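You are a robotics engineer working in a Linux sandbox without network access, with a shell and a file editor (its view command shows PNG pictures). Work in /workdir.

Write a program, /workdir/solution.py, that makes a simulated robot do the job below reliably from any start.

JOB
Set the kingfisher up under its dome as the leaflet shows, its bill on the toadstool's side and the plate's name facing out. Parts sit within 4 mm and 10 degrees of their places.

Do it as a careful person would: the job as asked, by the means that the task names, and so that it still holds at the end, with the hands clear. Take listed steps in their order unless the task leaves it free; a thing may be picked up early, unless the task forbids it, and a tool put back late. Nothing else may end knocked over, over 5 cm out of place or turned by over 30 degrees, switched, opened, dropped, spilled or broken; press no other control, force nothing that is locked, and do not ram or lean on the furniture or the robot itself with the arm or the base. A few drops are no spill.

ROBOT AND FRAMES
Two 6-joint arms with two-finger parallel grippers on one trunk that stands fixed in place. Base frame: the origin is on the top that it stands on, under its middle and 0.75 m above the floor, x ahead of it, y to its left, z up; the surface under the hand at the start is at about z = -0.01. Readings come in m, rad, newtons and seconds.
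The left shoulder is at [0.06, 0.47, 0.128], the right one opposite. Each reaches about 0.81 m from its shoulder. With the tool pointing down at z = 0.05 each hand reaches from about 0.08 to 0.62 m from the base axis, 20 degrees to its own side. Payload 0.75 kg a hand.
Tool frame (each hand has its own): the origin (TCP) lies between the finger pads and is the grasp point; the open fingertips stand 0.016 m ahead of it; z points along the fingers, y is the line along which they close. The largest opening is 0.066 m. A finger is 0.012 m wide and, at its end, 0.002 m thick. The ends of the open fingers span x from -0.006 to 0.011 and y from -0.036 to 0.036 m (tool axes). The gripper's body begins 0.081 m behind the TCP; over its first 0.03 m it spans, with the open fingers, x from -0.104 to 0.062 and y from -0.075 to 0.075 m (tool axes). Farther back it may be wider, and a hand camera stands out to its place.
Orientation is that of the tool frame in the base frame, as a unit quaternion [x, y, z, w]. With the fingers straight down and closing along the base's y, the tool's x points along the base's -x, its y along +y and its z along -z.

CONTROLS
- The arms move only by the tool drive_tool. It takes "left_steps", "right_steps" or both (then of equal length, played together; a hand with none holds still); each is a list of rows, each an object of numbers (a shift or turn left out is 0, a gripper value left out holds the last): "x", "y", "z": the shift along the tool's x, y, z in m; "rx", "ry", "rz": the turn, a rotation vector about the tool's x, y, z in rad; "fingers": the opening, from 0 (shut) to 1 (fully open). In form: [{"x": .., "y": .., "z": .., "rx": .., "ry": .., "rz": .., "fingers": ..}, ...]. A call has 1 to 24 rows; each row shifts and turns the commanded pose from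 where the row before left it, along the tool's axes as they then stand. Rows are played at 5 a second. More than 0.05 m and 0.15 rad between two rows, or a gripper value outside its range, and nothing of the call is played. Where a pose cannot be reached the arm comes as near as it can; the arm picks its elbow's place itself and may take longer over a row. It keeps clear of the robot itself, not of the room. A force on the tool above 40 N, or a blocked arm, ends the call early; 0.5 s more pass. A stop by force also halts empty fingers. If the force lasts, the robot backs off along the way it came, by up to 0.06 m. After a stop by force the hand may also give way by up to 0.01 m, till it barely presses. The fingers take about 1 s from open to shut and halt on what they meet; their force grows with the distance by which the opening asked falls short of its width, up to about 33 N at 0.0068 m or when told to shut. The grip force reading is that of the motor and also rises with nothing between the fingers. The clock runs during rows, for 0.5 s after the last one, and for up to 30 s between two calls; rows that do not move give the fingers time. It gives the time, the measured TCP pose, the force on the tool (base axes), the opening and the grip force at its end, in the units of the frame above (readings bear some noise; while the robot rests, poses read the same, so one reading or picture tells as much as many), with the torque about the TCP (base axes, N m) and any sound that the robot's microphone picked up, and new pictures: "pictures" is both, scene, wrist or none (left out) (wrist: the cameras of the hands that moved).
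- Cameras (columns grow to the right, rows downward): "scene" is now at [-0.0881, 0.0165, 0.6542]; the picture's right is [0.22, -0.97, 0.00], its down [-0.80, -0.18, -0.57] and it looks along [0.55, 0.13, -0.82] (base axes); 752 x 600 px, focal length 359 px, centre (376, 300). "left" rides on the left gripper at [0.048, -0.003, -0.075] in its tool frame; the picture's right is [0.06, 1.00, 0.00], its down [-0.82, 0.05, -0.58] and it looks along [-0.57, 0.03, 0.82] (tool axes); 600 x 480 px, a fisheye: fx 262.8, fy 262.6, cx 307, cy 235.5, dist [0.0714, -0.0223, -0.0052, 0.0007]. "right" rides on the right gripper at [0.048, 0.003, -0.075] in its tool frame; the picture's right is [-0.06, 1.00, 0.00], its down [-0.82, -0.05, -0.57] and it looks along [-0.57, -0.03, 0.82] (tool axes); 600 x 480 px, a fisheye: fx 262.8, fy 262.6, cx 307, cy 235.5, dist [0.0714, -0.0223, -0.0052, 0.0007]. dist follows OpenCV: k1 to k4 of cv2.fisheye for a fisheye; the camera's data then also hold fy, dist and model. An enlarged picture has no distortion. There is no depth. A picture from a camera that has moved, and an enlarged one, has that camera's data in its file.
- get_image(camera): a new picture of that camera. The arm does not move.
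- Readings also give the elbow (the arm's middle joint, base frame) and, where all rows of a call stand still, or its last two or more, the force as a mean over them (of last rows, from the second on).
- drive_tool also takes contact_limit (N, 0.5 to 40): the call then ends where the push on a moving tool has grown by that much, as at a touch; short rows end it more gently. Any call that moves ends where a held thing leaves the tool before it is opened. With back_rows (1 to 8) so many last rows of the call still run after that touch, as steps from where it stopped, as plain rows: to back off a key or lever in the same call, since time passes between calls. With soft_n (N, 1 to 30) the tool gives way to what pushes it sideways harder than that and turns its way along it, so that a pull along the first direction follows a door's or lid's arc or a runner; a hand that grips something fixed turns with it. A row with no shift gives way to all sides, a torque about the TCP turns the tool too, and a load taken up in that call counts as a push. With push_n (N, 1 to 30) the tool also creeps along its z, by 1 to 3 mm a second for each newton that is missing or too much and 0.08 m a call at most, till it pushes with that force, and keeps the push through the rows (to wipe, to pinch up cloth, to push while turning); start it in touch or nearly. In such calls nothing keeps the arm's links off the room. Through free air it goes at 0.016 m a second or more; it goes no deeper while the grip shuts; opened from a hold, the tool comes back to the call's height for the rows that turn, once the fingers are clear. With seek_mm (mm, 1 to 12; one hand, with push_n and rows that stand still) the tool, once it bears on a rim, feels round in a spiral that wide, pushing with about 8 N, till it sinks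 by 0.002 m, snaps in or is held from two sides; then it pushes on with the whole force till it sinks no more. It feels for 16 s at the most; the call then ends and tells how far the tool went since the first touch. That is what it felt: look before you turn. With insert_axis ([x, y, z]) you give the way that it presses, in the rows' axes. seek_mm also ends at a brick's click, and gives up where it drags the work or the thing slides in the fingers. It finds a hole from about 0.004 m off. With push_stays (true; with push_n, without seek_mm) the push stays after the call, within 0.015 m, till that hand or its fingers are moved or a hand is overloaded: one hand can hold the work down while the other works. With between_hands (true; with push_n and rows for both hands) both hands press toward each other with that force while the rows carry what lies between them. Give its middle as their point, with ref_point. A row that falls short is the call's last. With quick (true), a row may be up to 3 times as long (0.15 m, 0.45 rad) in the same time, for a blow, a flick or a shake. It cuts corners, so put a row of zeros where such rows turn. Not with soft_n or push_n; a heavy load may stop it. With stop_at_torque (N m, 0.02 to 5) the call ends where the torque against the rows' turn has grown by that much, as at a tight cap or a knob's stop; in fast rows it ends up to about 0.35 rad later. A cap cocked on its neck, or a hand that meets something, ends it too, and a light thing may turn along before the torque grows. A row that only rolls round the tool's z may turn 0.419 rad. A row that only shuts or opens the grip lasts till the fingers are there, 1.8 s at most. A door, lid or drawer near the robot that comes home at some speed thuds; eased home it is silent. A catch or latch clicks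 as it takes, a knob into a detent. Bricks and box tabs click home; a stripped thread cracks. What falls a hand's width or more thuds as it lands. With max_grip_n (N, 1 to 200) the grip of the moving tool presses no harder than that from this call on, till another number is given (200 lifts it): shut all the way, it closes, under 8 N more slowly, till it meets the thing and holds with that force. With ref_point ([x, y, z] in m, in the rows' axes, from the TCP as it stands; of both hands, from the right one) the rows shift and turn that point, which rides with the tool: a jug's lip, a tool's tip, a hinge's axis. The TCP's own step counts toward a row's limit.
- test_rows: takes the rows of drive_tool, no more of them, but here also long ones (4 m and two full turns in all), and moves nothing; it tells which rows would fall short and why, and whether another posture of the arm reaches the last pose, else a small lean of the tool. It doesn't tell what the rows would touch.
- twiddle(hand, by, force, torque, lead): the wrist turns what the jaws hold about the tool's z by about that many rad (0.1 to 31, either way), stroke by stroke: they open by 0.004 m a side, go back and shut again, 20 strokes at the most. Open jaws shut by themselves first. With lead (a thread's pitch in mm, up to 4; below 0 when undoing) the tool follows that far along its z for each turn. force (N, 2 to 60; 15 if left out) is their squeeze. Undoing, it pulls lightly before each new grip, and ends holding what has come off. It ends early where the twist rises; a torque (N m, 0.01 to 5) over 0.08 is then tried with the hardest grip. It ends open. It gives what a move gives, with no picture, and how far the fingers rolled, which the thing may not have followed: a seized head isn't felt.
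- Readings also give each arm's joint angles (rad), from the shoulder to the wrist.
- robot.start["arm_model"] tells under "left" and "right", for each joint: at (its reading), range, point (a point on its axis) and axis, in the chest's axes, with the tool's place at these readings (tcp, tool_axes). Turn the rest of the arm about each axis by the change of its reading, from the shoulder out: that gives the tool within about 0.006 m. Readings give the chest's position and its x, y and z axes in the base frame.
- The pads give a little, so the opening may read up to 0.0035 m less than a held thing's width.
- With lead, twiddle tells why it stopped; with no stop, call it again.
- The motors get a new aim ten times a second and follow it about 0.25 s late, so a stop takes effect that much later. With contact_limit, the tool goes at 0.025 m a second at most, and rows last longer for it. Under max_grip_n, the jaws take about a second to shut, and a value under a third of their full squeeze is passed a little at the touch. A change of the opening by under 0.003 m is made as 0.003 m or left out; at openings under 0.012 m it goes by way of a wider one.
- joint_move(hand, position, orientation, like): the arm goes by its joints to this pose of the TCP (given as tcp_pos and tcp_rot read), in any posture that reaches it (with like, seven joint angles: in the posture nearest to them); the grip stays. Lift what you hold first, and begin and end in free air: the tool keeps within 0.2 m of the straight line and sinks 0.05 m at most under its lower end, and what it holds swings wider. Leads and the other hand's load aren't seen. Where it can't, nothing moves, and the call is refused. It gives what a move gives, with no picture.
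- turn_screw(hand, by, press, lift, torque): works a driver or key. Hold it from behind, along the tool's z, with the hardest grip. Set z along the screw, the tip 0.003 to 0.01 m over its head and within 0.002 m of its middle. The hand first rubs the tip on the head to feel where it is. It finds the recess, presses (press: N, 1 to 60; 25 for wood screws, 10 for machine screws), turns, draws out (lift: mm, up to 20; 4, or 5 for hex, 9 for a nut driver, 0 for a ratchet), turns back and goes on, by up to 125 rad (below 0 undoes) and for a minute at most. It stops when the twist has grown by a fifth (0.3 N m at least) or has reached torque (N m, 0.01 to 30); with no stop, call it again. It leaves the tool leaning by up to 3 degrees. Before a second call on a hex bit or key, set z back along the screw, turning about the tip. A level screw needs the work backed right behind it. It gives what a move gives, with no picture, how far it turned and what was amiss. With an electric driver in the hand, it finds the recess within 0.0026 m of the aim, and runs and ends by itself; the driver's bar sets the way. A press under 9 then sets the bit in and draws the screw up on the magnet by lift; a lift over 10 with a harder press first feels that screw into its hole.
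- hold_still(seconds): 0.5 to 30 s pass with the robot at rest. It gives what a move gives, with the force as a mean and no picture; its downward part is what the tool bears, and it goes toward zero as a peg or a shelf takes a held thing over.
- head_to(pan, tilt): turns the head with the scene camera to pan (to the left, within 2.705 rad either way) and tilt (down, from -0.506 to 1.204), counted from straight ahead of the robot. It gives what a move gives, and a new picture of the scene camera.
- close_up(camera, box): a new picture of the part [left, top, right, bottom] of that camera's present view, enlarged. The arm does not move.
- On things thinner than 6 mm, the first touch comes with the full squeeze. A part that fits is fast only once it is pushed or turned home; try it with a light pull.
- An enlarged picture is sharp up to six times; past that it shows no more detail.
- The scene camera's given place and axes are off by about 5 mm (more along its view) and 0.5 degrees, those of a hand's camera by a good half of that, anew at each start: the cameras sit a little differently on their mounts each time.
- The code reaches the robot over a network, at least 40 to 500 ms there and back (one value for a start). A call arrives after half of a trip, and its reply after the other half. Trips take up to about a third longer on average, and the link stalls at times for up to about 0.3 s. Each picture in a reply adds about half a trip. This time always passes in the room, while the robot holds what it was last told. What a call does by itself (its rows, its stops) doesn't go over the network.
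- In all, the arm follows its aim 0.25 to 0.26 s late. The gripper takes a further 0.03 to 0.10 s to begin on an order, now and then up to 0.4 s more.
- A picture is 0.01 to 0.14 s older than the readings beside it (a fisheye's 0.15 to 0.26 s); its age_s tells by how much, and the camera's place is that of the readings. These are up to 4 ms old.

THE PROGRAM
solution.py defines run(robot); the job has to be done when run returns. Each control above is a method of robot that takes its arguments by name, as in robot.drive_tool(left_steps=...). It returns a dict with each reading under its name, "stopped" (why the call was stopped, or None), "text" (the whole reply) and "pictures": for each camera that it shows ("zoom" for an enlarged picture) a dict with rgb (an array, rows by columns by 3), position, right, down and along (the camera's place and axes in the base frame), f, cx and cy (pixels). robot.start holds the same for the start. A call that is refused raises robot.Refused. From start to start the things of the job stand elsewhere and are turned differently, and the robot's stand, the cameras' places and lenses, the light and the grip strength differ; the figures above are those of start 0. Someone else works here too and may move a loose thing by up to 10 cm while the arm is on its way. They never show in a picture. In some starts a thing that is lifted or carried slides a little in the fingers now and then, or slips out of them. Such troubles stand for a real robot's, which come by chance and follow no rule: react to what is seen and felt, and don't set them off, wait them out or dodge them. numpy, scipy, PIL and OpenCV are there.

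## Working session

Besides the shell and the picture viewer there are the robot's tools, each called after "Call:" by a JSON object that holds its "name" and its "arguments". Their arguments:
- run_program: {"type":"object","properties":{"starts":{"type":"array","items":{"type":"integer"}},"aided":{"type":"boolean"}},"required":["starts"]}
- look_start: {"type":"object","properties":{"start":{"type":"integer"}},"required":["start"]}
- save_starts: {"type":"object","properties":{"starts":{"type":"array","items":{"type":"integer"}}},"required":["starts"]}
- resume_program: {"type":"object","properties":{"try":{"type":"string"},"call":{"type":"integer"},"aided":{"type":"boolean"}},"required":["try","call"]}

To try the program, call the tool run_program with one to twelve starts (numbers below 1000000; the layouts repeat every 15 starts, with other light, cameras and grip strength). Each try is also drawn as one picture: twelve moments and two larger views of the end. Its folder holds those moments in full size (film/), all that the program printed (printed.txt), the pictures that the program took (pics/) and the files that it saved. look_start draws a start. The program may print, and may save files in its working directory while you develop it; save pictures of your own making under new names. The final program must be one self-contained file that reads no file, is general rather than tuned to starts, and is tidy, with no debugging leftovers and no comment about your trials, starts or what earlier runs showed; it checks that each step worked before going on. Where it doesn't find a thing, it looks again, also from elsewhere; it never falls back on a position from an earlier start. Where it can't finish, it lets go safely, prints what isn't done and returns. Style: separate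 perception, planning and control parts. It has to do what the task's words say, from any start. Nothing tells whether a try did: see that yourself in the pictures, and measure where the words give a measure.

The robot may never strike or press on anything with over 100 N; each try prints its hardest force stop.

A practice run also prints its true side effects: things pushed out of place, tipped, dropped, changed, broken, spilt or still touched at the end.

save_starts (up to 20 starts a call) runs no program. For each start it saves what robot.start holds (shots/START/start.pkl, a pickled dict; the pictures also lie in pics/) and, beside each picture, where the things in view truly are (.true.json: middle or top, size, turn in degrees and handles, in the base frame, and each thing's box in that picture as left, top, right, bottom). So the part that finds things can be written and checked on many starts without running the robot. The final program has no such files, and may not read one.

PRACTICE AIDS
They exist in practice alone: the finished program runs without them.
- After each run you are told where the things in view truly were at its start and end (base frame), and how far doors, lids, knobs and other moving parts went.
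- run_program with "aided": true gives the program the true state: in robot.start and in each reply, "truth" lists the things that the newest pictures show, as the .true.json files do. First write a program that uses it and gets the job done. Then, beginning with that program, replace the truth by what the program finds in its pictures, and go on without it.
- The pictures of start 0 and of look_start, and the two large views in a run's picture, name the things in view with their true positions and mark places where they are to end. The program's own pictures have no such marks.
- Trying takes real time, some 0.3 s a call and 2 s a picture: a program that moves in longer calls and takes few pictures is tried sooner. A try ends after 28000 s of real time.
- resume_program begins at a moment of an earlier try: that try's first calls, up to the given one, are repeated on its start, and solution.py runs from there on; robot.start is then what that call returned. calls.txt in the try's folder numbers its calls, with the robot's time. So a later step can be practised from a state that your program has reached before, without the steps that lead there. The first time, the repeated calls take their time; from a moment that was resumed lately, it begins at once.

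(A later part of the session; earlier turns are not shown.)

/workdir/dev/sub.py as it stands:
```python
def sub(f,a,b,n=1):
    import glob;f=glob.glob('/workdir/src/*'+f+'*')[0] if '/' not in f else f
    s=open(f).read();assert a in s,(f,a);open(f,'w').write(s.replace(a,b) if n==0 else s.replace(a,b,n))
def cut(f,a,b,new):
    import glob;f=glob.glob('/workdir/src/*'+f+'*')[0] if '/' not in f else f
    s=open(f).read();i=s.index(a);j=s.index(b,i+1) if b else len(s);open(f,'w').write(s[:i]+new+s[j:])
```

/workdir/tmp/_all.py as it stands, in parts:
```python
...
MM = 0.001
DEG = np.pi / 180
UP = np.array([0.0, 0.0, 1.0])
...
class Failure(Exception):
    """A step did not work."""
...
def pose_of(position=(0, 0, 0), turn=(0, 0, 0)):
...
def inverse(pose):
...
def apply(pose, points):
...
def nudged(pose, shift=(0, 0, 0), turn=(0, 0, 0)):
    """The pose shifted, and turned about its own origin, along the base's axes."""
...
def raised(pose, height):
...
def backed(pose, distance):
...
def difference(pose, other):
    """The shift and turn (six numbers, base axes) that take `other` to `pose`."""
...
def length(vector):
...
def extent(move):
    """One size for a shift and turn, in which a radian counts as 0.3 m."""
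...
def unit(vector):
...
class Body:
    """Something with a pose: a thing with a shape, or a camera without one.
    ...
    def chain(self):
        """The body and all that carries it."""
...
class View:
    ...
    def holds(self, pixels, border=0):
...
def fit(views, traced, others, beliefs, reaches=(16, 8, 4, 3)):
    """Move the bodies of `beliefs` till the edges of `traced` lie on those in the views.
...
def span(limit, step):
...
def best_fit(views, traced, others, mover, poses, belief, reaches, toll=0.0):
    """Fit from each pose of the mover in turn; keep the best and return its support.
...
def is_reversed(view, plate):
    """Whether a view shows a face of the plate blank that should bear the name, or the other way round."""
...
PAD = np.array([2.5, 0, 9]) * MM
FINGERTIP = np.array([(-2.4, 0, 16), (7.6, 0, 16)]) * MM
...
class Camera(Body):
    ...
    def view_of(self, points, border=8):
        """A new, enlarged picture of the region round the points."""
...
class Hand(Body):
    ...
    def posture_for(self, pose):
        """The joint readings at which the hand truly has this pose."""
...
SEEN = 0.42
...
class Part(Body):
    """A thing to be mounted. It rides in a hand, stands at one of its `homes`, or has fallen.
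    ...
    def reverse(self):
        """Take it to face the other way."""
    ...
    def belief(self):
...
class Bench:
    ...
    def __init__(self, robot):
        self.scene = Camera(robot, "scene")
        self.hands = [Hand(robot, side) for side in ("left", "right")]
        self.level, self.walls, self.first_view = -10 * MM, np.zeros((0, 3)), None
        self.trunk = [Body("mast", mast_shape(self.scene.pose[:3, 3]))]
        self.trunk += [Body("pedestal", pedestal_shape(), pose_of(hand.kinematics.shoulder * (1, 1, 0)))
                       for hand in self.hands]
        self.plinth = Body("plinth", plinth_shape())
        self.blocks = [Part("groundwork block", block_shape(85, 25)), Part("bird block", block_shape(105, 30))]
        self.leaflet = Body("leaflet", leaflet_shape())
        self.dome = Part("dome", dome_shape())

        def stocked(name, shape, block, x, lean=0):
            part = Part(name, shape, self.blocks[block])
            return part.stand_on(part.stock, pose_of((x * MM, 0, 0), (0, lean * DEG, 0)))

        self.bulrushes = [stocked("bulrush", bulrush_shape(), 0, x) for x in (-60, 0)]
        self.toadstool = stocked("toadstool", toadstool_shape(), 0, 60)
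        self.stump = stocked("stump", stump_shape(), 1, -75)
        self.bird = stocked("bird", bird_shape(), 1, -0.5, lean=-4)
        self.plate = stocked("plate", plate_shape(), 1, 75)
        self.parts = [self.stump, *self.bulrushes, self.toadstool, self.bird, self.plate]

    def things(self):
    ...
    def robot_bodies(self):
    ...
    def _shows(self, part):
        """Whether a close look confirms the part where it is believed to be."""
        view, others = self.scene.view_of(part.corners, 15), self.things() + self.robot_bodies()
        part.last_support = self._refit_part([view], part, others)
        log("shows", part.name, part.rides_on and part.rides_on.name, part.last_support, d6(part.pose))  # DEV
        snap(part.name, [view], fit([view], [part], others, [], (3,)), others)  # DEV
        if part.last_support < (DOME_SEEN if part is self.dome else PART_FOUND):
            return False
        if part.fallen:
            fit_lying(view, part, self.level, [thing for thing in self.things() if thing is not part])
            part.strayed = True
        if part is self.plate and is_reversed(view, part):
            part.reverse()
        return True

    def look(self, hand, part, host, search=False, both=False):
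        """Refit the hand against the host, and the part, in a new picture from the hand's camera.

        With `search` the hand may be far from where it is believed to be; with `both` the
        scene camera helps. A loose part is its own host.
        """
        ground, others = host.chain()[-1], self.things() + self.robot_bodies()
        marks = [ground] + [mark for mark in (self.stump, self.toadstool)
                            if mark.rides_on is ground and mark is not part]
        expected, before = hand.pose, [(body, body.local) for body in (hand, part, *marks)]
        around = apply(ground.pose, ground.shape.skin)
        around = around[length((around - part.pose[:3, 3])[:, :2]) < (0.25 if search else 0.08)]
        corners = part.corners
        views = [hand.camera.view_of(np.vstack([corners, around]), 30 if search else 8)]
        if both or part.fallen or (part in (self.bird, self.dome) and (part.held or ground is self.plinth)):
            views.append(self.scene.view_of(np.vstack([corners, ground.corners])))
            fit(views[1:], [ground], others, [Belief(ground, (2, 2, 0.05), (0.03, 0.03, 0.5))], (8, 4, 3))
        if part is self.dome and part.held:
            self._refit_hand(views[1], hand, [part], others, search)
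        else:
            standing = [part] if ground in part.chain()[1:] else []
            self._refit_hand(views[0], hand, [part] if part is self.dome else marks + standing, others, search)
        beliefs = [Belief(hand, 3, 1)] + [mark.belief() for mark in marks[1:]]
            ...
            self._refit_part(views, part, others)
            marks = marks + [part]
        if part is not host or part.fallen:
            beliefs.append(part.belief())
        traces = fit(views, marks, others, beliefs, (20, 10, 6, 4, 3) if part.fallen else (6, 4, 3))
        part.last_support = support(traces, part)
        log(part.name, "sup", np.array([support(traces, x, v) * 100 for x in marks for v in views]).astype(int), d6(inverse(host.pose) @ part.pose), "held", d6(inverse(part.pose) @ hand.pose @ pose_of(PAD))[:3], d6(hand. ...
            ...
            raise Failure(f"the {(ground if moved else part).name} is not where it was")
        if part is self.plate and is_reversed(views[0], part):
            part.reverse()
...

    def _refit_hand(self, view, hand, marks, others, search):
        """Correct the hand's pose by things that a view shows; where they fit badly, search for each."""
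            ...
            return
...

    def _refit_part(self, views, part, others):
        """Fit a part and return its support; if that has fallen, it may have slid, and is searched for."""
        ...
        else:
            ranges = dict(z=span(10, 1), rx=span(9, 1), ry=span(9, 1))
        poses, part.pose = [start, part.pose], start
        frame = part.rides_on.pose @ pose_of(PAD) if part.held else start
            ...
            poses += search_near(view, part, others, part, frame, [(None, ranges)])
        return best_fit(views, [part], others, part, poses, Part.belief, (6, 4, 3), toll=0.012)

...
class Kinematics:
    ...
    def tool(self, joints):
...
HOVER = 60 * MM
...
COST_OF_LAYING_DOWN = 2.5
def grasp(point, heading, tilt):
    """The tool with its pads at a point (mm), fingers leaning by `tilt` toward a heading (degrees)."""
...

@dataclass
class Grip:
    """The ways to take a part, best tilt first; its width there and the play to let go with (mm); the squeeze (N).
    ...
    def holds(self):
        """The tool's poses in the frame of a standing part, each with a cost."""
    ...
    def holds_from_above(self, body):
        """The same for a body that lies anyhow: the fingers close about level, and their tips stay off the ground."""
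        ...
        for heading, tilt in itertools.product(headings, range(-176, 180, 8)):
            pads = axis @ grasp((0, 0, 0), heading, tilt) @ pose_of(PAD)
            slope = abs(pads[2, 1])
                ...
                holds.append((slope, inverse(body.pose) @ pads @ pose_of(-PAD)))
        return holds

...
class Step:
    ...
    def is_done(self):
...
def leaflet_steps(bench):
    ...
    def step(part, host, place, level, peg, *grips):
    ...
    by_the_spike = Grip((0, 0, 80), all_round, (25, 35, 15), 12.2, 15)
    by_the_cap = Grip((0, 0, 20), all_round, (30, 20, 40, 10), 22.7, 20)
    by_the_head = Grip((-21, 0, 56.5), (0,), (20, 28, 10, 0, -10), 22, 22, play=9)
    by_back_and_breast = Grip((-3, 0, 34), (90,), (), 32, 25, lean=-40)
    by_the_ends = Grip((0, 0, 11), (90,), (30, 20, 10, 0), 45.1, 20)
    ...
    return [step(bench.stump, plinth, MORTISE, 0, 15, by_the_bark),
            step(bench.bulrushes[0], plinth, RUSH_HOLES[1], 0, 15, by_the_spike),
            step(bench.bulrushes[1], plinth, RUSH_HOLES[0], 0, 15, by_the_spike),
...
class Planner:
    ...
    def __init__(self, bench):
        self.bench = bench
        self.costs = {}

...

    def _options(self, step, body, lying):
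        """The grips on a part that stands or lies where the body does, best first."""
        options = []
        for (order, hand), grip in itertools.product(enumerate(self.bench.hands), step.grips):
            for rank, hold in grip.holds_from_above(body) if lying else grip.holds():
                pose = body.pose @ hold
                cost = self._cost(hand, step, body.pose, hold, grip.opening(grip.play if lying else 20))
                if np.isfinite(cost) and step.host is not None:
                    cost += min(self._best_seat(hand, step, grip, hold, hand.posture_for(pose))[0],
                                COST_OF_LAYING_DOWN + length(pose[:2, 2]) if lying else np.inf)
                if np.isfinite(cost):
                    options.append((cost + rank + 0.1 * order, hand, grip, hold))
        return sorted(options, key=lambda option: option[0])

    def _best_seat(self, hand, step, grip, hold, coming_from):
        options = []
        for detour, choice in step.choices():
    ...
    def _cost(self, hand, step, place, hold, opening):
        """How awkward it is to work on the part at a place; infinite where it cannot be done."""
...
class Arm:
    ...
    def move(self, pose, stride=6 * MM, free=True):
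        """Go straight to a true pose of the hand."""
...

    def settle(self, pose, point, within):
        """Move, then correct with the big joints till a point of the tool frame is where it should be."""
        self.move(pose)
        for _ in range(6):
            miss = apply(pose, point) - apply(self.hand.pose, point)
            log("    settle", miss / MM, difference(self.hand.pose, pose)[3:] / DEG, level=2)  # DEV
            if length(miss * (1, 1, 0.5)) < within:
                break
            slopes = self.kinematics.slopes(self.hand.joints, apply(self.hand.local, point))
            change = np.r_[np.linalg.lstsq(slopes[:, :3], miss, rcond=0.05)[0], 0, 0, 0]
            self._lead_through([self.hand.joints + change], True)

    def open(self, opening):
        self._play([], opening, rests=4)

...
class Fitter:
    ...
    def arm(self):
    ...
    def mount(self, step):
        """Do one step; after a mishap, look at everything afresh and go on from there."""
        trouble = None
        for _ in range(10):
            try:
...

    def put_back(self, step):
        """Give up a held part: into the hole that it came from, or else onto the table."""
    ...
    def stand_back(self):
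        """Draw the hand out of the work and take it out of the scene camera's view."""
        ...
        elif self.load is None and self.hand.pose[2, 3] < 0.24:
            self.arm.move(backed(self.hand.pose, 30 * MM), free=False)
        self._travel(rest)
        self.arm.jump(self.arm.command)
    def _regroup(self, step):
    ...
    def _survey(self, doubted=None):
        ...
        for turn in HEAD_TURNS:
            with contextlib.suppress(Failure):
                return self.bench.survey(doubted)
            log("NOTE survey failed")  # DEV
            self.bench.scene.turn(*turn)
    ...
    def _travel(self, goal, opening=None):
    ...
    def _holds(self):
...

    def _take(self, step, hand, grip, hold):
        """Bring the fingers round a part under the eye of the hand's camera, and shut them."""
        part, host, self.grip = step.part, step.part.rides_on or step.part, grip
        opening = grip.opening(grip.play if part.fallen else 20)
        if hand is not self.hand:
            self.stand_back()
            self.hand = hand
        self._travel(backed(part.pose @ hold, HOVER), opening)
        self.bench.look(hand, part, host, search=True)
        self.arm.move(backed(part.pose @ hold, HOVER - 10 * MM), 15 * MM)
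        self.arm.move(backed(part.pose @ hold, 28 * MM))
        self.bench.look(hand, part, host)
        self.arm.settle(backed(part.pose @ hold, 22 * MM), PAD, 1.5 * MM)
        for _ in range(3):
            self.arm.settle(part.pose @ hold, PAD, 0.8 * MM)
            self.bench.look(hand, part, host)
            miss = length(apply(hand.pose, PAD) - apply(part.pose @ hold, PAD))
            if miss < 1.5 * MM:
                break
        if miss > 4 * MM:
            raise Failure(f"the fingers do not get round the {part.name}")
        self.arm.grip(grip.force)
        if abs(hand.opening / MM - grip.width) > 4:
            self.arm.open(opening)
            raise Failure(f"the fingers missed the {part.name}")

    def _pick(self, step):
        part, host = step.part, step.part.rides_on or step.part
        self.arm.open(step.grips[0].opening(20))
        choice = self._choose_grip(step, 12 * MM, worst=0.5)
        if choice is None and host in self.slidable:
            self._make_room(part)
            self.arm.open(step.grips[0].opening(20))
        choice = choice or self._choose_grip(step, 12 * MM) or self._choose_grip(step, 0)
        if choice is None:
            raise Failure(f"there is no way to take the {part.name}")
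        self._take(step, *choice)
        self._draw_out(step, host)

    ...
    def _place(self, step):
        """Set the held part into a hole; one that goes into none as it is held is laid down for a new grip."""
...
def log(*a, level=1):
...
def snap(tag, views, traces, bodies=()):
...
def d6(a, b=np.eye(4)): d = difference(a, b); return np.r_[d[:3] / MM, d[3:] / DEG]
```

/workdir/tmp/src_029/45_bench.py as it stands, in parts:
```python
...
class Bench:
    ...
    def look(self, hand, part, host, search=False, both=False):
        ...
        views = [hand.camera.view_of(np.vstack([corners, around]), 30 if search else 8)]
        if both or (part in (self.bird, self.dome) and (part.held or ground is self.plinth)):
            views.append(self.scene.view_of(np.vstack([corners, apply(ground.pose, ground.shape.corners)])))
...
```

```bash
cd /workdir && export OMP_NUM_THREADS=1; python3 - <<'EOF'
import sys;sys.path.insert(0,'dev')
from sub import *
cut('60_','    def settle(','            slopes = self.kin','''    def settle(self, pose, point, within):
        """Move, then correct with the big joints till a point of the tool frame is there, or something blocks it."""
        trim, misses = self.trim, []
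        self.move(pose)
        for _ in range(6):
            miss = apply(pose, point) - apply(self.hand.pose, point)
            log("    settle", miss / MM, difference(self.hand.pose, pose)[3:] / DEG, level=2)  # DEV
            if length(miss * (1, 1, 0.5)) < within:
                break
            if len(misses) > 1 and length(miss) > 1.8 * MM and length(miss - misses[-2]) < 0.6 * MM:
                self.trim = trim
                break
            misses.append(miss)
''')
sub('45_','self.plinth = Body("plinth"','self.plinth = Part("plinth"')
sub('45_','if both or part.fallen or (part in (self.bird','if both or (part in (self.bird')
sub('45_','''            marks = marks + [part]
        if part is not host or part.fallen:
            beliefs.append(part.belief())
''','''            beliefs.append(part.belief())
            marks = marks + [part]
''')
sub('45_','(20, 10, 6, 4, 3) if part.fallen else (6, 4, 3)','(6, 4, 3)')
sub('45_','''        ground, others = host.chain()[-1]''','''        if part.fallen:
            return self._look_at_fallen(hand, part, search)
        ground, others = host.chain()[-1]''')
cut('45_','        if part is self.plate and is_reversed(views[0], part):','    def _refit_hand','''        self._check_name(views[0], part)

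    def _look_at_fallen(self, hand, part, search):
        """Refit a fallen part; with `search`, first the hand against the big thing that it sees best, if any."""
        if search:
            back = inverse(hand.camera.pose)
            mark = max([self.plinth, *self.blocks], key=lambda thing: unit(apply(back, thing.pose[:3, 3]))[2])
            with contextlib.suppress(Failure):
                self.look(hand, mark, mark, search)
        view, part.last_support = hand.camera.view_of(part.corners, 40 if search else 25), 1.0
        seen = self._refit_part([view], part, self.things() + self.robot_bodies())
        log(part.name, "lying sup", seen, d6(part.pose), d6(hand.local), hand.force.round())  # DEV
        snap(part.name, [view], fit([view], [part], self.things() + self.robot_bodies(), [], (3,)), self.things() + self.robot_bodies())  # DEV
        if seen < SEEN:
            raise Failure(f"the {part.name} is not where it was")
        self._check_name(view, part)

    def _check_name(self, view, part):
        if part is self.plate and is_reversed(view, part):
            part.reverse()
            raise Failure("the plate's name is on its other side")

''')
sub('45_','''        else:
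            ranges = dict(z=span(10, 1)''','''        elif part.fallen:
            ranges = dict(x=span(15, 1.5), y=span(15, 1.5), z=span(15, 1.5))
        else:
            ranges = dict(z=span(10, 1)''')
sub('45_','''        return best_fit(views, [part], others, part, poses, Part.belief, (6, 4, 3), toll=0.012)''','''        reaches, toll = ((20, 10, 5, 3), 0.004) if part.fallen else ((6, 4, 3), 0.012)
        return best_fit(views, [part], others, part, poses, Part.belief, reaches, toll)''')
sub('55_','''@dataclass
class Grip''','''def levelled(tool):
    """The tool rolled about its pads till they close level, if they nearly do."""
    turn = tool[2, 1] * np.cross(UP, tool[:3, 1]) * (abs(tool[2, 1]) < 0.17)
    return nudged(tool @ pose_of(PAD), turn=turn) @ pose_of(-PAD)


@dataclass
class Grip''')
cut('55_','            pads = axis @ grasp','        return holds','''            tool = axis @ grasp((0, 0, 0), heading, tilt)
            slope = abs(tool[2, 1])
            if tool[2, 2] < -0.55 and slope < (0.14 if body.shape.lathed else 0.45):
                short = body.bottom + 0.7 * MM - apply(levelled(tool), FINGERTIP)[:, 2].min()
                hold = inverse(body.pose) @ raised(levelled(tool), max(short, 0))
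                holds.append((slope + 0.003 * min(abs(tilt - 24), 40), hold))
''')
sub('55_','''    by_the_cap =''','''    by_the_stalk = [Grip((0, 0, height), all_round, (), 4, 15, play=10) for height in (54, 25)]
    by_the_cap =''')
sub('55_','15, by_the_spike)','15, by_the_spike, *by_the_stalk)',0)
sub('55_','Grip((-3, 0, 34), (90,), (), 32, 25, lean=-40)','Grip((-4, 0, 33), (90,), (), 35, 25, play=20, lean=-40)')
sub('55_','''        self.bench = bench
        self.costs = {}''','''        self.bench = bench
        self.costs, self.tried = {}, []''')
cut('55_','    def _options','    def _best_seat','''    def _options(self, step, body, lying):
        """The grips on a part that stands or lies where the body does, best first; those `tried` before cost more."""
        options = []
        for (order, hand), (rank, grip) in itertools.product(enumerate(self.bench.hands), enumerate(step.grips)):
            for cost, hold in grip.holds_from_above(body) if lying else grip.holds():
                pose = body.pose @ hold
                cost += 0.1 * order + 0.3 * (rank + sum(extent(difference(pose, old)) < 0.03 for old in self.tried))
                cost += self._cost(hand, step, body.pose, hold, grip.opening(grip.play if lying else 20))
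                if np.isfinite(cost) and step.host is not None:
                    cost += min(self._best_seat(hand, step, grip, hold, hand.posture_for(pose))[0],
                                COST_OF_LAYING_DOWN + length(pose[:2, 2]) if lying else np.inf)
                if np.isfinite(cost):
                    options.append((cost, hand, grip, hold))
        return sorted(options, key=lambda option: option[0])

''')
cut('70_','    def _take(','    def _pick','''    def _take(self, step, hand, grip, hold):
        """Bring the fingers round a part and shut them; on a fallen one, they are eased down the last bit."""
        part, self.grip = step.part, grip
        opening = grip.opening(grip.play if part.fallen else 20)
        if hand is not self.hand:
            self.stand_back()
            self.hand = hand
        self.planner.tried.append(part.pose @ hold)
        if part.fallen:
            self._approach(part, lambda: raised(levelled(part.pose @ hold), 4 * MM), opening)
            self.arm.move(raised(levelled(part.pose @ hold), -1 * MM), 2 * MM, free=False)
        else:
            self._approach(part, lambda: part.pose @ hold, opening)
        self.arm.grip(grip.force)
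        log("shut", hand.opening / MM, hand.force.round())  # DEV
        if abs(hand.opening / MM - grip.width) > 4 or not self._holds():
            self.arm.open(opening)
            raise Failure(f"the fingers missed the {part.name}")

    def _approach(self, part, goal, opening):
        """Lead the hand to a goal that is worked out anew after each look at the part."""
        hand, host = self.hand, part.rides_on or part
        self._travel(backed(goal(), HOVER), opening)
        self.bench.look(hand, part, host, search=True)
        self.arm.move(backed(goal(), HOVER - 10 * MM), 15 * MM)
        self.arm.move(backed(goal(), 28 * MM))
        self.bench.look(hand, part, host)
        self.arm.settle(backed(goal(), 22 * MM), PAD, 1.5 * MM)
        for _ in range(3):
            self.arm.settle(goal(), PAD, 0.8 * MM)
            self.bench.look(hand, part, host)
            miss = length(apply(hand.pose, PAD) - apply(goal(), PAD))
            if miss < 1.5 * MM:
                break
        if miss > 4 * MM:
            raise Failure(f"the fingers do not get round the {part.name}")

''')
sub('70_','''            self.arm.move(backed(self.hand.pose, 30 * MM), free=False)
''','''            with contextlib.suppress(Failure):
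                self.arm.move(backed(self.hand.pose, 30 * MM), free=False)
''')
cut('70_','        trouble = None\n','    def put_back','''        troubles = []
        while len(troubles) < 10 and not any(troubles.count(trouble) > 4 for trouble in troubles):
            try:
                if troubles:
                    self._regroup(step)
                if not step.is_done():
                    if not step.part.held:
                        self._pick(step)
                    self._place(step)
                log("RESULT", step.part.name, step.is_done(), d6(inverse(step.host.pose @ step.seat) @ step.part.pose))  # DEV
                if step.is_done():
                    return
                raise Failure(f"the {step.part.name} is not in its place")
            except self.mishaps as mishap:
                log("FAILURE", mishap)  # DEV
                troubles.append(str(mishap))
        raise Failure(troubles[-1])

''')
EOF
(M=1 ONLY=45 timeout 550 python3 dev/mock.py 3 drop:bird:3 drop:plate:2 > tmp/a1.txt 2>&1 &) ; M=0 ONLY=13 timeout 550 python3 dev/mock.py 1 drop:bulrush:3 drop:toad:3 2>&1 | tail -3 | cut -c1-600; sleep 15; tail -3 tmp/a1.txt | cut -c1-600;  python3 dev/build.py dev/exp7.py; python3 dev/lint.py
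```

```text
[0, 1, 1, 1, 0, 0, 0] 266 calls 176 s
== m0_mock
 | 16 bulrus l12 #0.02 t25  <30:the held thing left the tool> | 45 bulrus l12 #5.31 t120  <59:the fingers missed the bulrush> | 71 bulrus l12 #4.74 t-112  (85:lay down)- <89:the bulrush is not in its place> | 104 bulrus l12 #0.80 t-56 lvvv+ | 138 bulrus l12 #0.01 t25 lvvv+ | 169 toadst l12 #0.12 t20  <184:the held thing left the tool> | 199 toadst l12 #2.93 t88  (212:lay down)- <216:the toadstool is not in its place> | 231 toadst l12 #0.46 t-48 lvvv+
2113 lines
unused ['_', 'run']
seen_from {'eye'}
undefined set()
```

```bash
cd /workdir && sleep 100; tail -5 tmp/a1.txt | cut -c1-700; dev/sq m1 | cut -c1-700; dev/lg m0 40 60 'shows bul|lying|shut'
```

```text
Stopped: the fingers missed the bird
Not mounted: bird, plate
[1, 1, 1, 0, 0, 0, 0] 183 calls 283 s
== m1_mock
 | 16 bird l12 #0.23 t-10  <31:the held thing left the tool> | 46 bird l12 #1.46 t-36  <60:the fingers missed the bird> | 76 bird l12 #4.82 t132  <90:the fingers missed the bird> | 102 bird l12 #5.12 t132  <116:the fingers missed the bird> | 134 bird l12 #3.22 t-83  <147:the fingers missed the bird> | 165 bird l12 #3.35 t92  <179:the fingers missed the bird>
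== m1_mock
 | 16 bird l12 #0.23 t-10  <31:held thing left tool> | 46 bird l12 #1.46 t-36  <60:fingers missed bird> | 76 bird l12 #4.82 t132  <90:fingers missed bird> | 102 bird l12 #5.12 t132  <116:fingers missed bird> | 134 bird l12 #3.22 t-83  <147:fingers missed bird> | 165 bird l12 #3.35 t92  <179:fingers missed bird>
40 shows bulrush groundwork block 0.00 [364.9 387.3 17.3 0.1 -0.2 -94.2]
41 shows bulrush plinth 0.03 [366.9 90.5 22.4 0.1 0.7 -122]
43 shows bulrush None 0.55 [367.3 77 33 -72.3 -67.3 45.2]
50 bulrush lying sup 0.49 [368.3 78.7 31.2 -68.2 -65.4 48] [-4.2 -2.9 2.4 1 -0.8 -0.1] [0 0 0]
53 bulrush lying sup 0.50 [368.3 78.4 29.7 -67.8 -65 48.1] [-4 -3 2.5 1 -0.8 -0.1] [0 0 0]
56 bulrush lying sup 0.49 [367.5 78.6 28.6 -67.6 -64.7 48.2] [-3.9 -3 2.6 1 -0.8 -0.1] [0 0 0]
58 shut 21.30 [0 0 0]
```

```bash
cd /workdir && python3 - <<'EOF'
import sys;sys.path.insert(0,'dev')
from sub import *
sub('55_','(90,), (), 35, 25, play=20','(90,), (), 33, 25, play=22')
sub('70_','if abs(hand.opening / MM - grip.width) > 4 or','if abs(hand.opening / MM - grip.width) > max(4, grip.play / 3) or')
EOF
python3 dev/build.py dev/exp7.py
```

```text
(no output)
```

Call:
{"name": "run_program", "arguments": {"starts": [1,3,5,9,11,13], "aided": true}}

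```text
start 1: the program ran to its end; ended at 1089 s after 496 calls; force stops 0; side effects: none; picture: runs/032_start1/film.png
truly, at the start (base frame, m): stump middle [0.248, 0.455, 0.03], turned -90.0 degrees; bulrush middle [0.367, 0.389, 0.064], turned -94.0 degrees; bulrush middle [0.363, 0.329, 0.064], turned -94.0 degrees; toadstool middle [0.36, 0.269, 0.031], turned -94.0 degrees; wired kingfisher middle [0.248, 0.395, 0.049], turned -90.0 degrees; kingfisher plate middle [0.248, 0.305, 0.026], turned -90.0 degrees; knobbed dome middle [0.272, -0.092, 0.092], turned -129.0 degrees; groundwork block middle [0.363, 0.329, 0.009], turned -94.0 degrees; bird block middle [0.248, 0.38, 0.009], turned -90.0 degrees; kingfisher leaflet middle [0.617, 0.22, 0.13], turned -111.0 degrees; mossy plinth middle [0.333, 0.118, 0.012], turned -92.0 degrees
truly, at the end (base frame, m): stump middle [0.165, 0.182, 0.021], turned 74.0 degrees; bulrush middle [0.368, 0.09, 0.07], turned -123.0 degrees; bulrush middle [0.37, 0.138, 0.07], turned 101.0 degrees; toadstool middle [0.296, 0.139, 0.037], turned -100.0 degrees; wired kingfisher middle [0.249, 0.396, 0.049], turned -90.0 degrees; kingfisher plate middle [0.255, 0.121, 0.025], turned -92.0 degrees; knobbed dome middle [0.272, -0.092, 0.092], turned -129.0 degrees; bird block middle [0.249, 0.381, 0.009], turned -90.0 degrees; groundwork block middle [0.365, 0.329, 0.009], turned -94.0 degrees
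[0, 1, 1, 1, 0, 1]

start 3: the program ran to its end; ended at 1079 s after 565 calls; force stops 1, the hardest at 52 N; side effects: none; picture: runs/032_start3/film.png
truly, at the start (base frame, m): stump middle [0.24, 0.448, 0.024], turned -94.0 degrees; bulrush middle [0.377, 0.404, 0.058], turned -94.0 degrees; bulrush middle [0.373, 0.344, 0.058], turned -94.0 degrees; toadstool middle [0.369, 0.285, 0.025], turned -94.0 degrees; wired kingfisher middle [0.236, 0.389, 0.043], turned -94.0 degrees; kingfisher plate middle [0.229, 0.298, 0.02], turned -94.0 degrees; knobbed dome middle [0.268, -0.046, 0.086], turned -85.0 degrees; groundwork block middle [0.373, 0.344, 0.003], turned -94.0 degrees; bird block middle [0.234, 0.373, 0.003], turned -94.0 degrees; mossy plinth middle [0.335, 0.143, 0.006], turned -92.0 degrees; kingfisher leaflet middle [0.569, 0.126, 0.124], turned -84.0 degrees
truly, at the end (base frame, m): stump middle [0.268, 0.427, 0.039], turned -88.0 degrees; bulrush middle [0.37, 0.116, 0.064], turned -123.0 degrees; bulrush middle [0.372, 0.163, 0.064], turned 173.0 degrees; toadstool middle [0.298, 0.164, 0.031], turned 100.0 degrees; wired kingfisher middle [0.254, 0.371, 0.043], turned -94.0 degrees; kingfisher plate middle [0.257, 0.145, 0.019], turned -91.0 degrees; knobbed dome middle [0.268, -0.046, 0.086], turned -85.0 degrees; bird block middle [0.253, 0.355, 0.003], turned -94.0 degrees; groundwork block middle [0.374, 0.343, 0.003], turned -94.0 degrees
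[0, 1, 1, 1, 0, 1]

start 5: the program ran to its end; ended at 841 s after 409 calls; force stops 0; side effects: none; picture: runs/032_start5/film.png
truly, at the start (base frame, m): stump middle [0.28, 0.462, 0.027], turned -100.0 degrees; bulrush middle [0.388, 0.435, 0.062], turned -86.0 degrees; bulrush middle [0.393, 0.375, 0.062], turned -86.0 degrees; toadstool middle [0.397, 0.315, 0.028], turned -86.0 degrees; wired kingfisher middle [0.27, 0.403, 0.047], turned -100.0 degrees; kingfisher plate middle [0.255, 0.314, 0.023], turned -100.0 degrees; knobbed dome middle [0.181, -0.064, 0.089], turned -85.0 degrees; groundwork block middle [0.393, 0.375, 0.007], turned -86.0 degrees; bird block middle [0.268, 0.388, 0.007], turned -100.0 degrees; kingfisher leaflet middle [0.588, 0.16, 0.127], turned -85.0 degrees
truly, at the end (base frame, m): stump middle [0.304, 0.322, 0.009], turned 7.0 degrees; bulrush middle [0.371, 0.09, 0.068], turned -123.0 degrees; bulrush middle [0.374, 0.138, 0.068], turned 84.0 degrees; toadstool middle [0.299, 0.14, 0.034], turned 0.0 degrees; wired kingfisher middle [0.27, 0.403, 0.047], turned -100.0 degrees; kingfisher plate middle [0.259, 0.122, 0.022], turned -92.0 degrees; knobbed dome middle [0.181, -0.064, 0.089], turned -85.0 degrees; bird block middle [0.267, 0.388, 0.007], turned -100.0 degrees; groundwork block middle [0.392, 0.375, 0.007], turned -86.0 degrees
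[0, 1, 1, 1, 0, 1]

start 9: the program ran to its end; ended at 1110 s after 808 calls; force stops 0; side effects: none; picture: runs/032_start9/film.png
truly, at the start (base frame, m): stump middle [0.22, 0.447, 0.026], turned -97.0 degrees; bulrush middle [0.387, 0.37, 0.06], turned -130.0 degrees; bulrush middle [0.348, 0.324, 0.06], turned -130.0 degrees; toadstool middle [0.309, 0.278, 0.027], turned -130.0 degrees; wired kingfisher middle [0.213, 0.388, 0.045], turned -97.0 degrees; kingfisher plate middle [0.203, 0.298, 0.022], turned -97.0 degrees; knobbed dome middle [0.262, -0.104, 0.088], turned -126.0 degrees; bird block middle [0.212, 0.373, 0.005], turned -97.0 degrees; groundwork block middle [0.348, 0.324, 0.005], turned -130.0 degrees; mossy plinth middle [0.334, 0.132, 0.008], turned -92.0 degrees; kingfisher leaflet middle [0.578, 0.14, 0.126], turned -93.0 degrees
truly, at the end (base frame, m): stump middle [0.166, 0.201, 0.017], turned 62.0 degrees; bulrush middle [0.372, 0.102, 0.066], turned -150.0 degrees; bulrush middle [0.371, 0.152, 0.066], turned -165.0 degrees; toadstool middle [0.297, 0.154, 0.033], turned 26.0 degrees; wired kingfisher middle [0.213, 0.388, 0.045], turned -97.0 degrees; kingfisher plate middle [0.256, 0.135, 0.021], turned -92.0 degrees; knobbed dome middle [0.262, -0.104, 0.088], turned -126.0 degrees; bird block middle [0.211, 0.373, 0.005], turned -97.0 degrees; groundwork block middle [0.347, 0.325, 0.005], turned -130.0 degrees
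[0, 1, 1, 1, 0, 1]

start 11: the program crashed; ended at 6 s after 6 calls; force stops 0; side effects: none; picture: runs/032_start11/film.png
truly, at the start (base frame, m): stump middle [0.206, 0.464, 0.025], turned -82.0 degrees; bulrush middle [0.336, 0.422, 0.06], turned -87.0 degrees; bulrush middle [0.339, 0.363, 0.06], turned -87.0 degrees; toadstool middle [0.342, 0.303, 0.026], turned -87.0 degrees; wired kingfisher middle [0.213, 0.405, 0.045], turned -82.0 degrees; kingfisher plate middle [0.225, 0.315, 0.021], turned -82.0 degrees; knobbed dome middle [0.284, -0.04, 0.087], turned -81.0 degrees; groundwork block middle [0.339, 0.363, 0.005], turned -87.0 degrees; bird block middle [0.215, 0.39, 0.005], turned -82.0 degrees; kingfisher leaflet middle [0.593, 0.25, 0.125], turned -79.0 degrees; mossy plinth middle [0.284, 0.156, 0.008], turned -84.0 degrees
truly, at the end (base frame, m): stump middle [0.206, 0.464, 0.025], turned -82.0 degrees; bulrush middle [0.336, 0.422, 0.06], turned -87.0 degrees; bulrush middle [0.339, 0.363, 0.06], turned -87.0 degrees; toadstool middle [0.342, 0.303, 0.026], turned -87.0 degrees; wired kingfisher middle [0.213, 0.405, 0.045], turned -82.0 degrees; kingfisher plate middle [0.225, 0.315, 0.021], turned -82.0 degrees; knobbed dome middle [0.284, -0.04, 0.087], turned -81.0 degrees; groundwork block middle [0.339, 0.363, 0.005], turned -87.0 degrees; bird block middle [0.215, 0.39, 0.005], turned -82.0 degrees; kingfisher leaflet middle [0.593, 0.25, 0.125], turned -79.0 degrees; mossy plinth middle [0.284, 0.156, 0.008], turned -84.0 degrees
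Traceback (most recent call last):
  File "solution.py", line 2215, in run
    def run(robot): _run(Spy(robot))
                    ~~~~^^^^^^^^^^^^
  File "solution.py", line 2187, in run
    F = Fitter(robot); B = F.bench; S = leaflet_steps(B); F.begin()
                                                          ~~~~~~~^^
  File "solution.py", line 1861, in begin
    self._calibrate()
    ~~~~~~~~~~~~~~~^^
  File "solution.py", line 1928, in _calibrate
    self.arm.jump(self.planner.parking_pose(self.hand, tilt))
    ~~~~~~~~~~~~~^^^^^^^^^^^^^^^^^^^^^^^^^^^^^^^^^^^^^^^^^^^^
  File "solution.py", line 1738, in jump
    reply = self.robot.joint_move(hand=self.hand.name, position=pose[:3, 3].tolist(), like=self.hand.angles,
  File "solution.py", line 2168, in f
    r = getattr(s._r, name)(**k)
Refused: it found no way there; nothing moved

start 13: the program ran to its end; ended at 1627 s after 1057 calls; force stops 0; side effects: none; picture: runs/032_start13/film.png
truly, at the start (base frame, m): stump middle [0.139, 0.291, 0.028], turned -103.0 degrees; bulrush middle [0.319, 0.295, 0.062], turned -53.0 degrees; bulrush middle [0.355, 0.247, 0.062], turned -53.0 degrees; toadstool middle [0.392, 0.199, 0.029], turned -53.0 degrees; wired kingfisher middle [0.126, 0.234, 0.047], turned -103.0 degrees; kingfisher plate middle [0.106, 0.145, 0.024], turned -103.0 degrees; knobbed dome middle [0.236, -0.162, 0.09], turned -79.0 degrees; groundwork block middle [0.355, 0.247, 0.007], turned -53.0 degrees; bird block middle [0.122, 0.218, 0.007], turned -103.0 degrees
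truly, at the end (base frame, m): stump middle [0.185, 0.103, 0.01], turned -166.0 degrees; bulrush middle [0.353, 0.005, 0.068], turned 54.0 degrees; bulrush middle [0.351, 0.053, 0.068], turned -71.0 degrees; toadstool middle [0.277, 0.048, 0.035], turned -128.0 degrees; wired kingfisher middle [0.126, 0.233, 0.047], turned -103.0 degrees; kingfisher plate middle [0.244, 0.196, -0.003], turned 105.0 degrees; knobbed dome middle [0.236, -0.162, 0.09], turned -79.0 degrees; groundwork block middle [0.354, 0.249, 0.007], turned -53.0 degrees
[0, 1, 1, 1, 0, 0]
```

```bash
cd /workdir && dev/sq 032
```

```text
== 032_start1
 | 16 stump l12 #0.09 t18  <41:DROPPED> | 56 stump l12 #2.70 t176  (71:lay down)- <76:stump not in its place> | 90 stump l12 #2.73 t176  (108:lay down)- <113:stump not in its place> | 124 stump l12 #2.73 t-176  <129:stump not where it was> | 144 stump l12 #2.74 t176  (161:lay down)- <169:stump not in its place> | 185 stump l12 #2.72 t-176  (204:lay down)- <208:stump not in its place> | 222 stump l12 #2.72 t-176  (239:lay down)- <243:stump not in its place> (243:GAVE UP) | 248 bulrus l12 #0.01 t25 lvvv+ | 283 bulrus l12 #0.02 t25  <302:DROPPED> | 316 bulrus l12 #1.18 t-63 lvvvv+ | 359 toadst l12 #0.11 t20  <378:DROPPED> | 392 toadst l12 #0.09 t8 lvvv+ | 424 plate l12 #0.15 t30  <445:DROPPED> | 459 plate l12 #0.13 t16 lvvv+
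== 032_start11

== 032_start13
 | 16 stump l12 #0.09 t18  <35:DROPPED> | 50 stump l12 #0.11 t24 lvllvlvlvlvlv <137:stump does not go in>lvlvllvlvlvlv <220:stump does not go in>lvlvlvlvlvlv <304:stump does not go in>llvlvllvlvlvlv <388:stump does not go in>lvlvlvlvlvlv <470:stump does not go in> (470:GAVE UP)lvlvlvlvlvlv (531:lay down) | 541 bulrus l12 #0.01 t25  <559:DROPPED> | 573 bulrus l12 #0.84 t-56 lvvvv+ | 615 bulrus l12 #0.01 t25 lvvv+ | 646 toadst l12 #0.10 t20  <663:DROPPED>ssss <715:toadstool not to be seen>ss | 745 toadst l12 #0.29 t48 llvvvvvv+ | 792 plate l12 #0.19 t10  <810:DROPPED> | 825 plate l12 #3.19 t-88  (839:lay down)- <843:plate not in its place> | 857 plate l12 #1.57 t56  <884:bird block not where it was> (894:lay down)- <899:plate not in its place> | 913 plate l12 #1.73 t56  <936:fingers do not get round plate> | 947 plate l12 #1.96 t64  <971:fingers do not get round plate> | 982 plate l12 #2.02 t56  <998:fingers do not get round plate> | 1009 plate l12 #2.25 t64  <1026:fingers do not get round plate> | 1037 plate l12 #2.35 t56  <1052:fingers do not get round plate> (1052:GAVE UP)
== 032_start3
 | 16 stump l12 #0.09 t18  <35:DROPPED> | 50 stump l12 #0.32 t47  <57:stump not where it was> | 68 stump l12 #0.35 t55  <72:stump not where it was> | 83 stump l12 #0.38 t-47  <88:stump not where it was> | 100 stump l12 #0.38 t-39  <105:stump not where it was> | 117 stump l12 #0.61 t-55  <122:stump not where it was> (122:GAVE UP) | 128 bulrus l12 #0.02 t25 lvvv+ | 171 bulrus l12 #0.02 t25  <189:DROPPED> | 203 bulrus l12 #3.87 t-96  (219:lay down) <226:FORCE> | 241 bulrus l12 #0.84 t-56 llvvvv+ | 287 toadst l12 #0.11 t20  <308:DROPPED> | 322 toadst l12 #0.68 t64  <340:plinth not where it was>lvvv+ | 371 plate l12 #0.15 t30  <375:bird block not where it was> |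 386 plate l12 #0.15 t10  <410:DROPPED> | 424 plate l12 #3.14 t96  (439:lay down)- <443:plate not in its place> | 457 plate l12 #1.51 t-40 lvvv- <492:plate not in its place> | 503 bird_b l12 #0.46 t20  | 526 plate l12 #0.16 t20 llvvv+
== 032_start5
 | 16 stump l12 #0.09 t18  <42:DROPPED> | 57 stump l12 #3.04 t112  <61:stump not where it was> | 72 stump l12 #3.06 t120  <76:stump not where it was> | 87 stump l12 #3.07 t-112  <91:stump not where it was> | 102 stump l12 #3.03 t-120  <106:stump not where it was> | 117 stump l12 #3.09 t104  <121:stump not where it was> (121:GAVE UP) | 126 bulrus l12 #0.02 t25 lvvv+ | 161 bulrus l12 #0.02 t25  <184:DROPPED> | 198 bulrus l12 #4.40 t-120  (214:lay down)- <218:bulrush not in its place> | 232 bulrus l12 #0.81 t-56 lvvv+ | 271 toadst l12 #0.09 t20  <289:DROPPED> | 303 toadst l12 #0.25 t24 lvvv+ | 342 plate l12 #0.16 t10  <360:DROPPED> | 372 plate l12 #0.16 t20 lvvv+
== 032_start9
 | 16 stump l12 #0.13 t28  <38:DROPPED> | 53 stump l12 #0.08 t24 lvlvllvlvlvlv <147:stump does not go in>lvlvlvlvlvlv <219:stump does not go in>lvlvlvllvlvlv <314:stump does not go in>lvlvlvlvllvlv <398:stump does not go in>lvlvlvlllvlvlv <488:stump does not go in> (488:GAVE UP) (488:lay down) | 497 bulrus l12 #0.02 t25 lvvv+ | 528 bulrus l12 #0.01 t25  <548:DROPPED> | 562 bulrus l12 #0.86 t-56 lvvv+ | 598 toadst l12 #0.11 t20  <616:DROPPED> | 630 toadst l12 #0.32 t48 lvv+ | 667 plate l12 #0.15 t20  <686:DROPPED> | 700 plate l12 #2.89 t-48 lvv- <733:plate not in its place> | 744 plate l12 #0.15 t30 lvlvlvvvv+
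```

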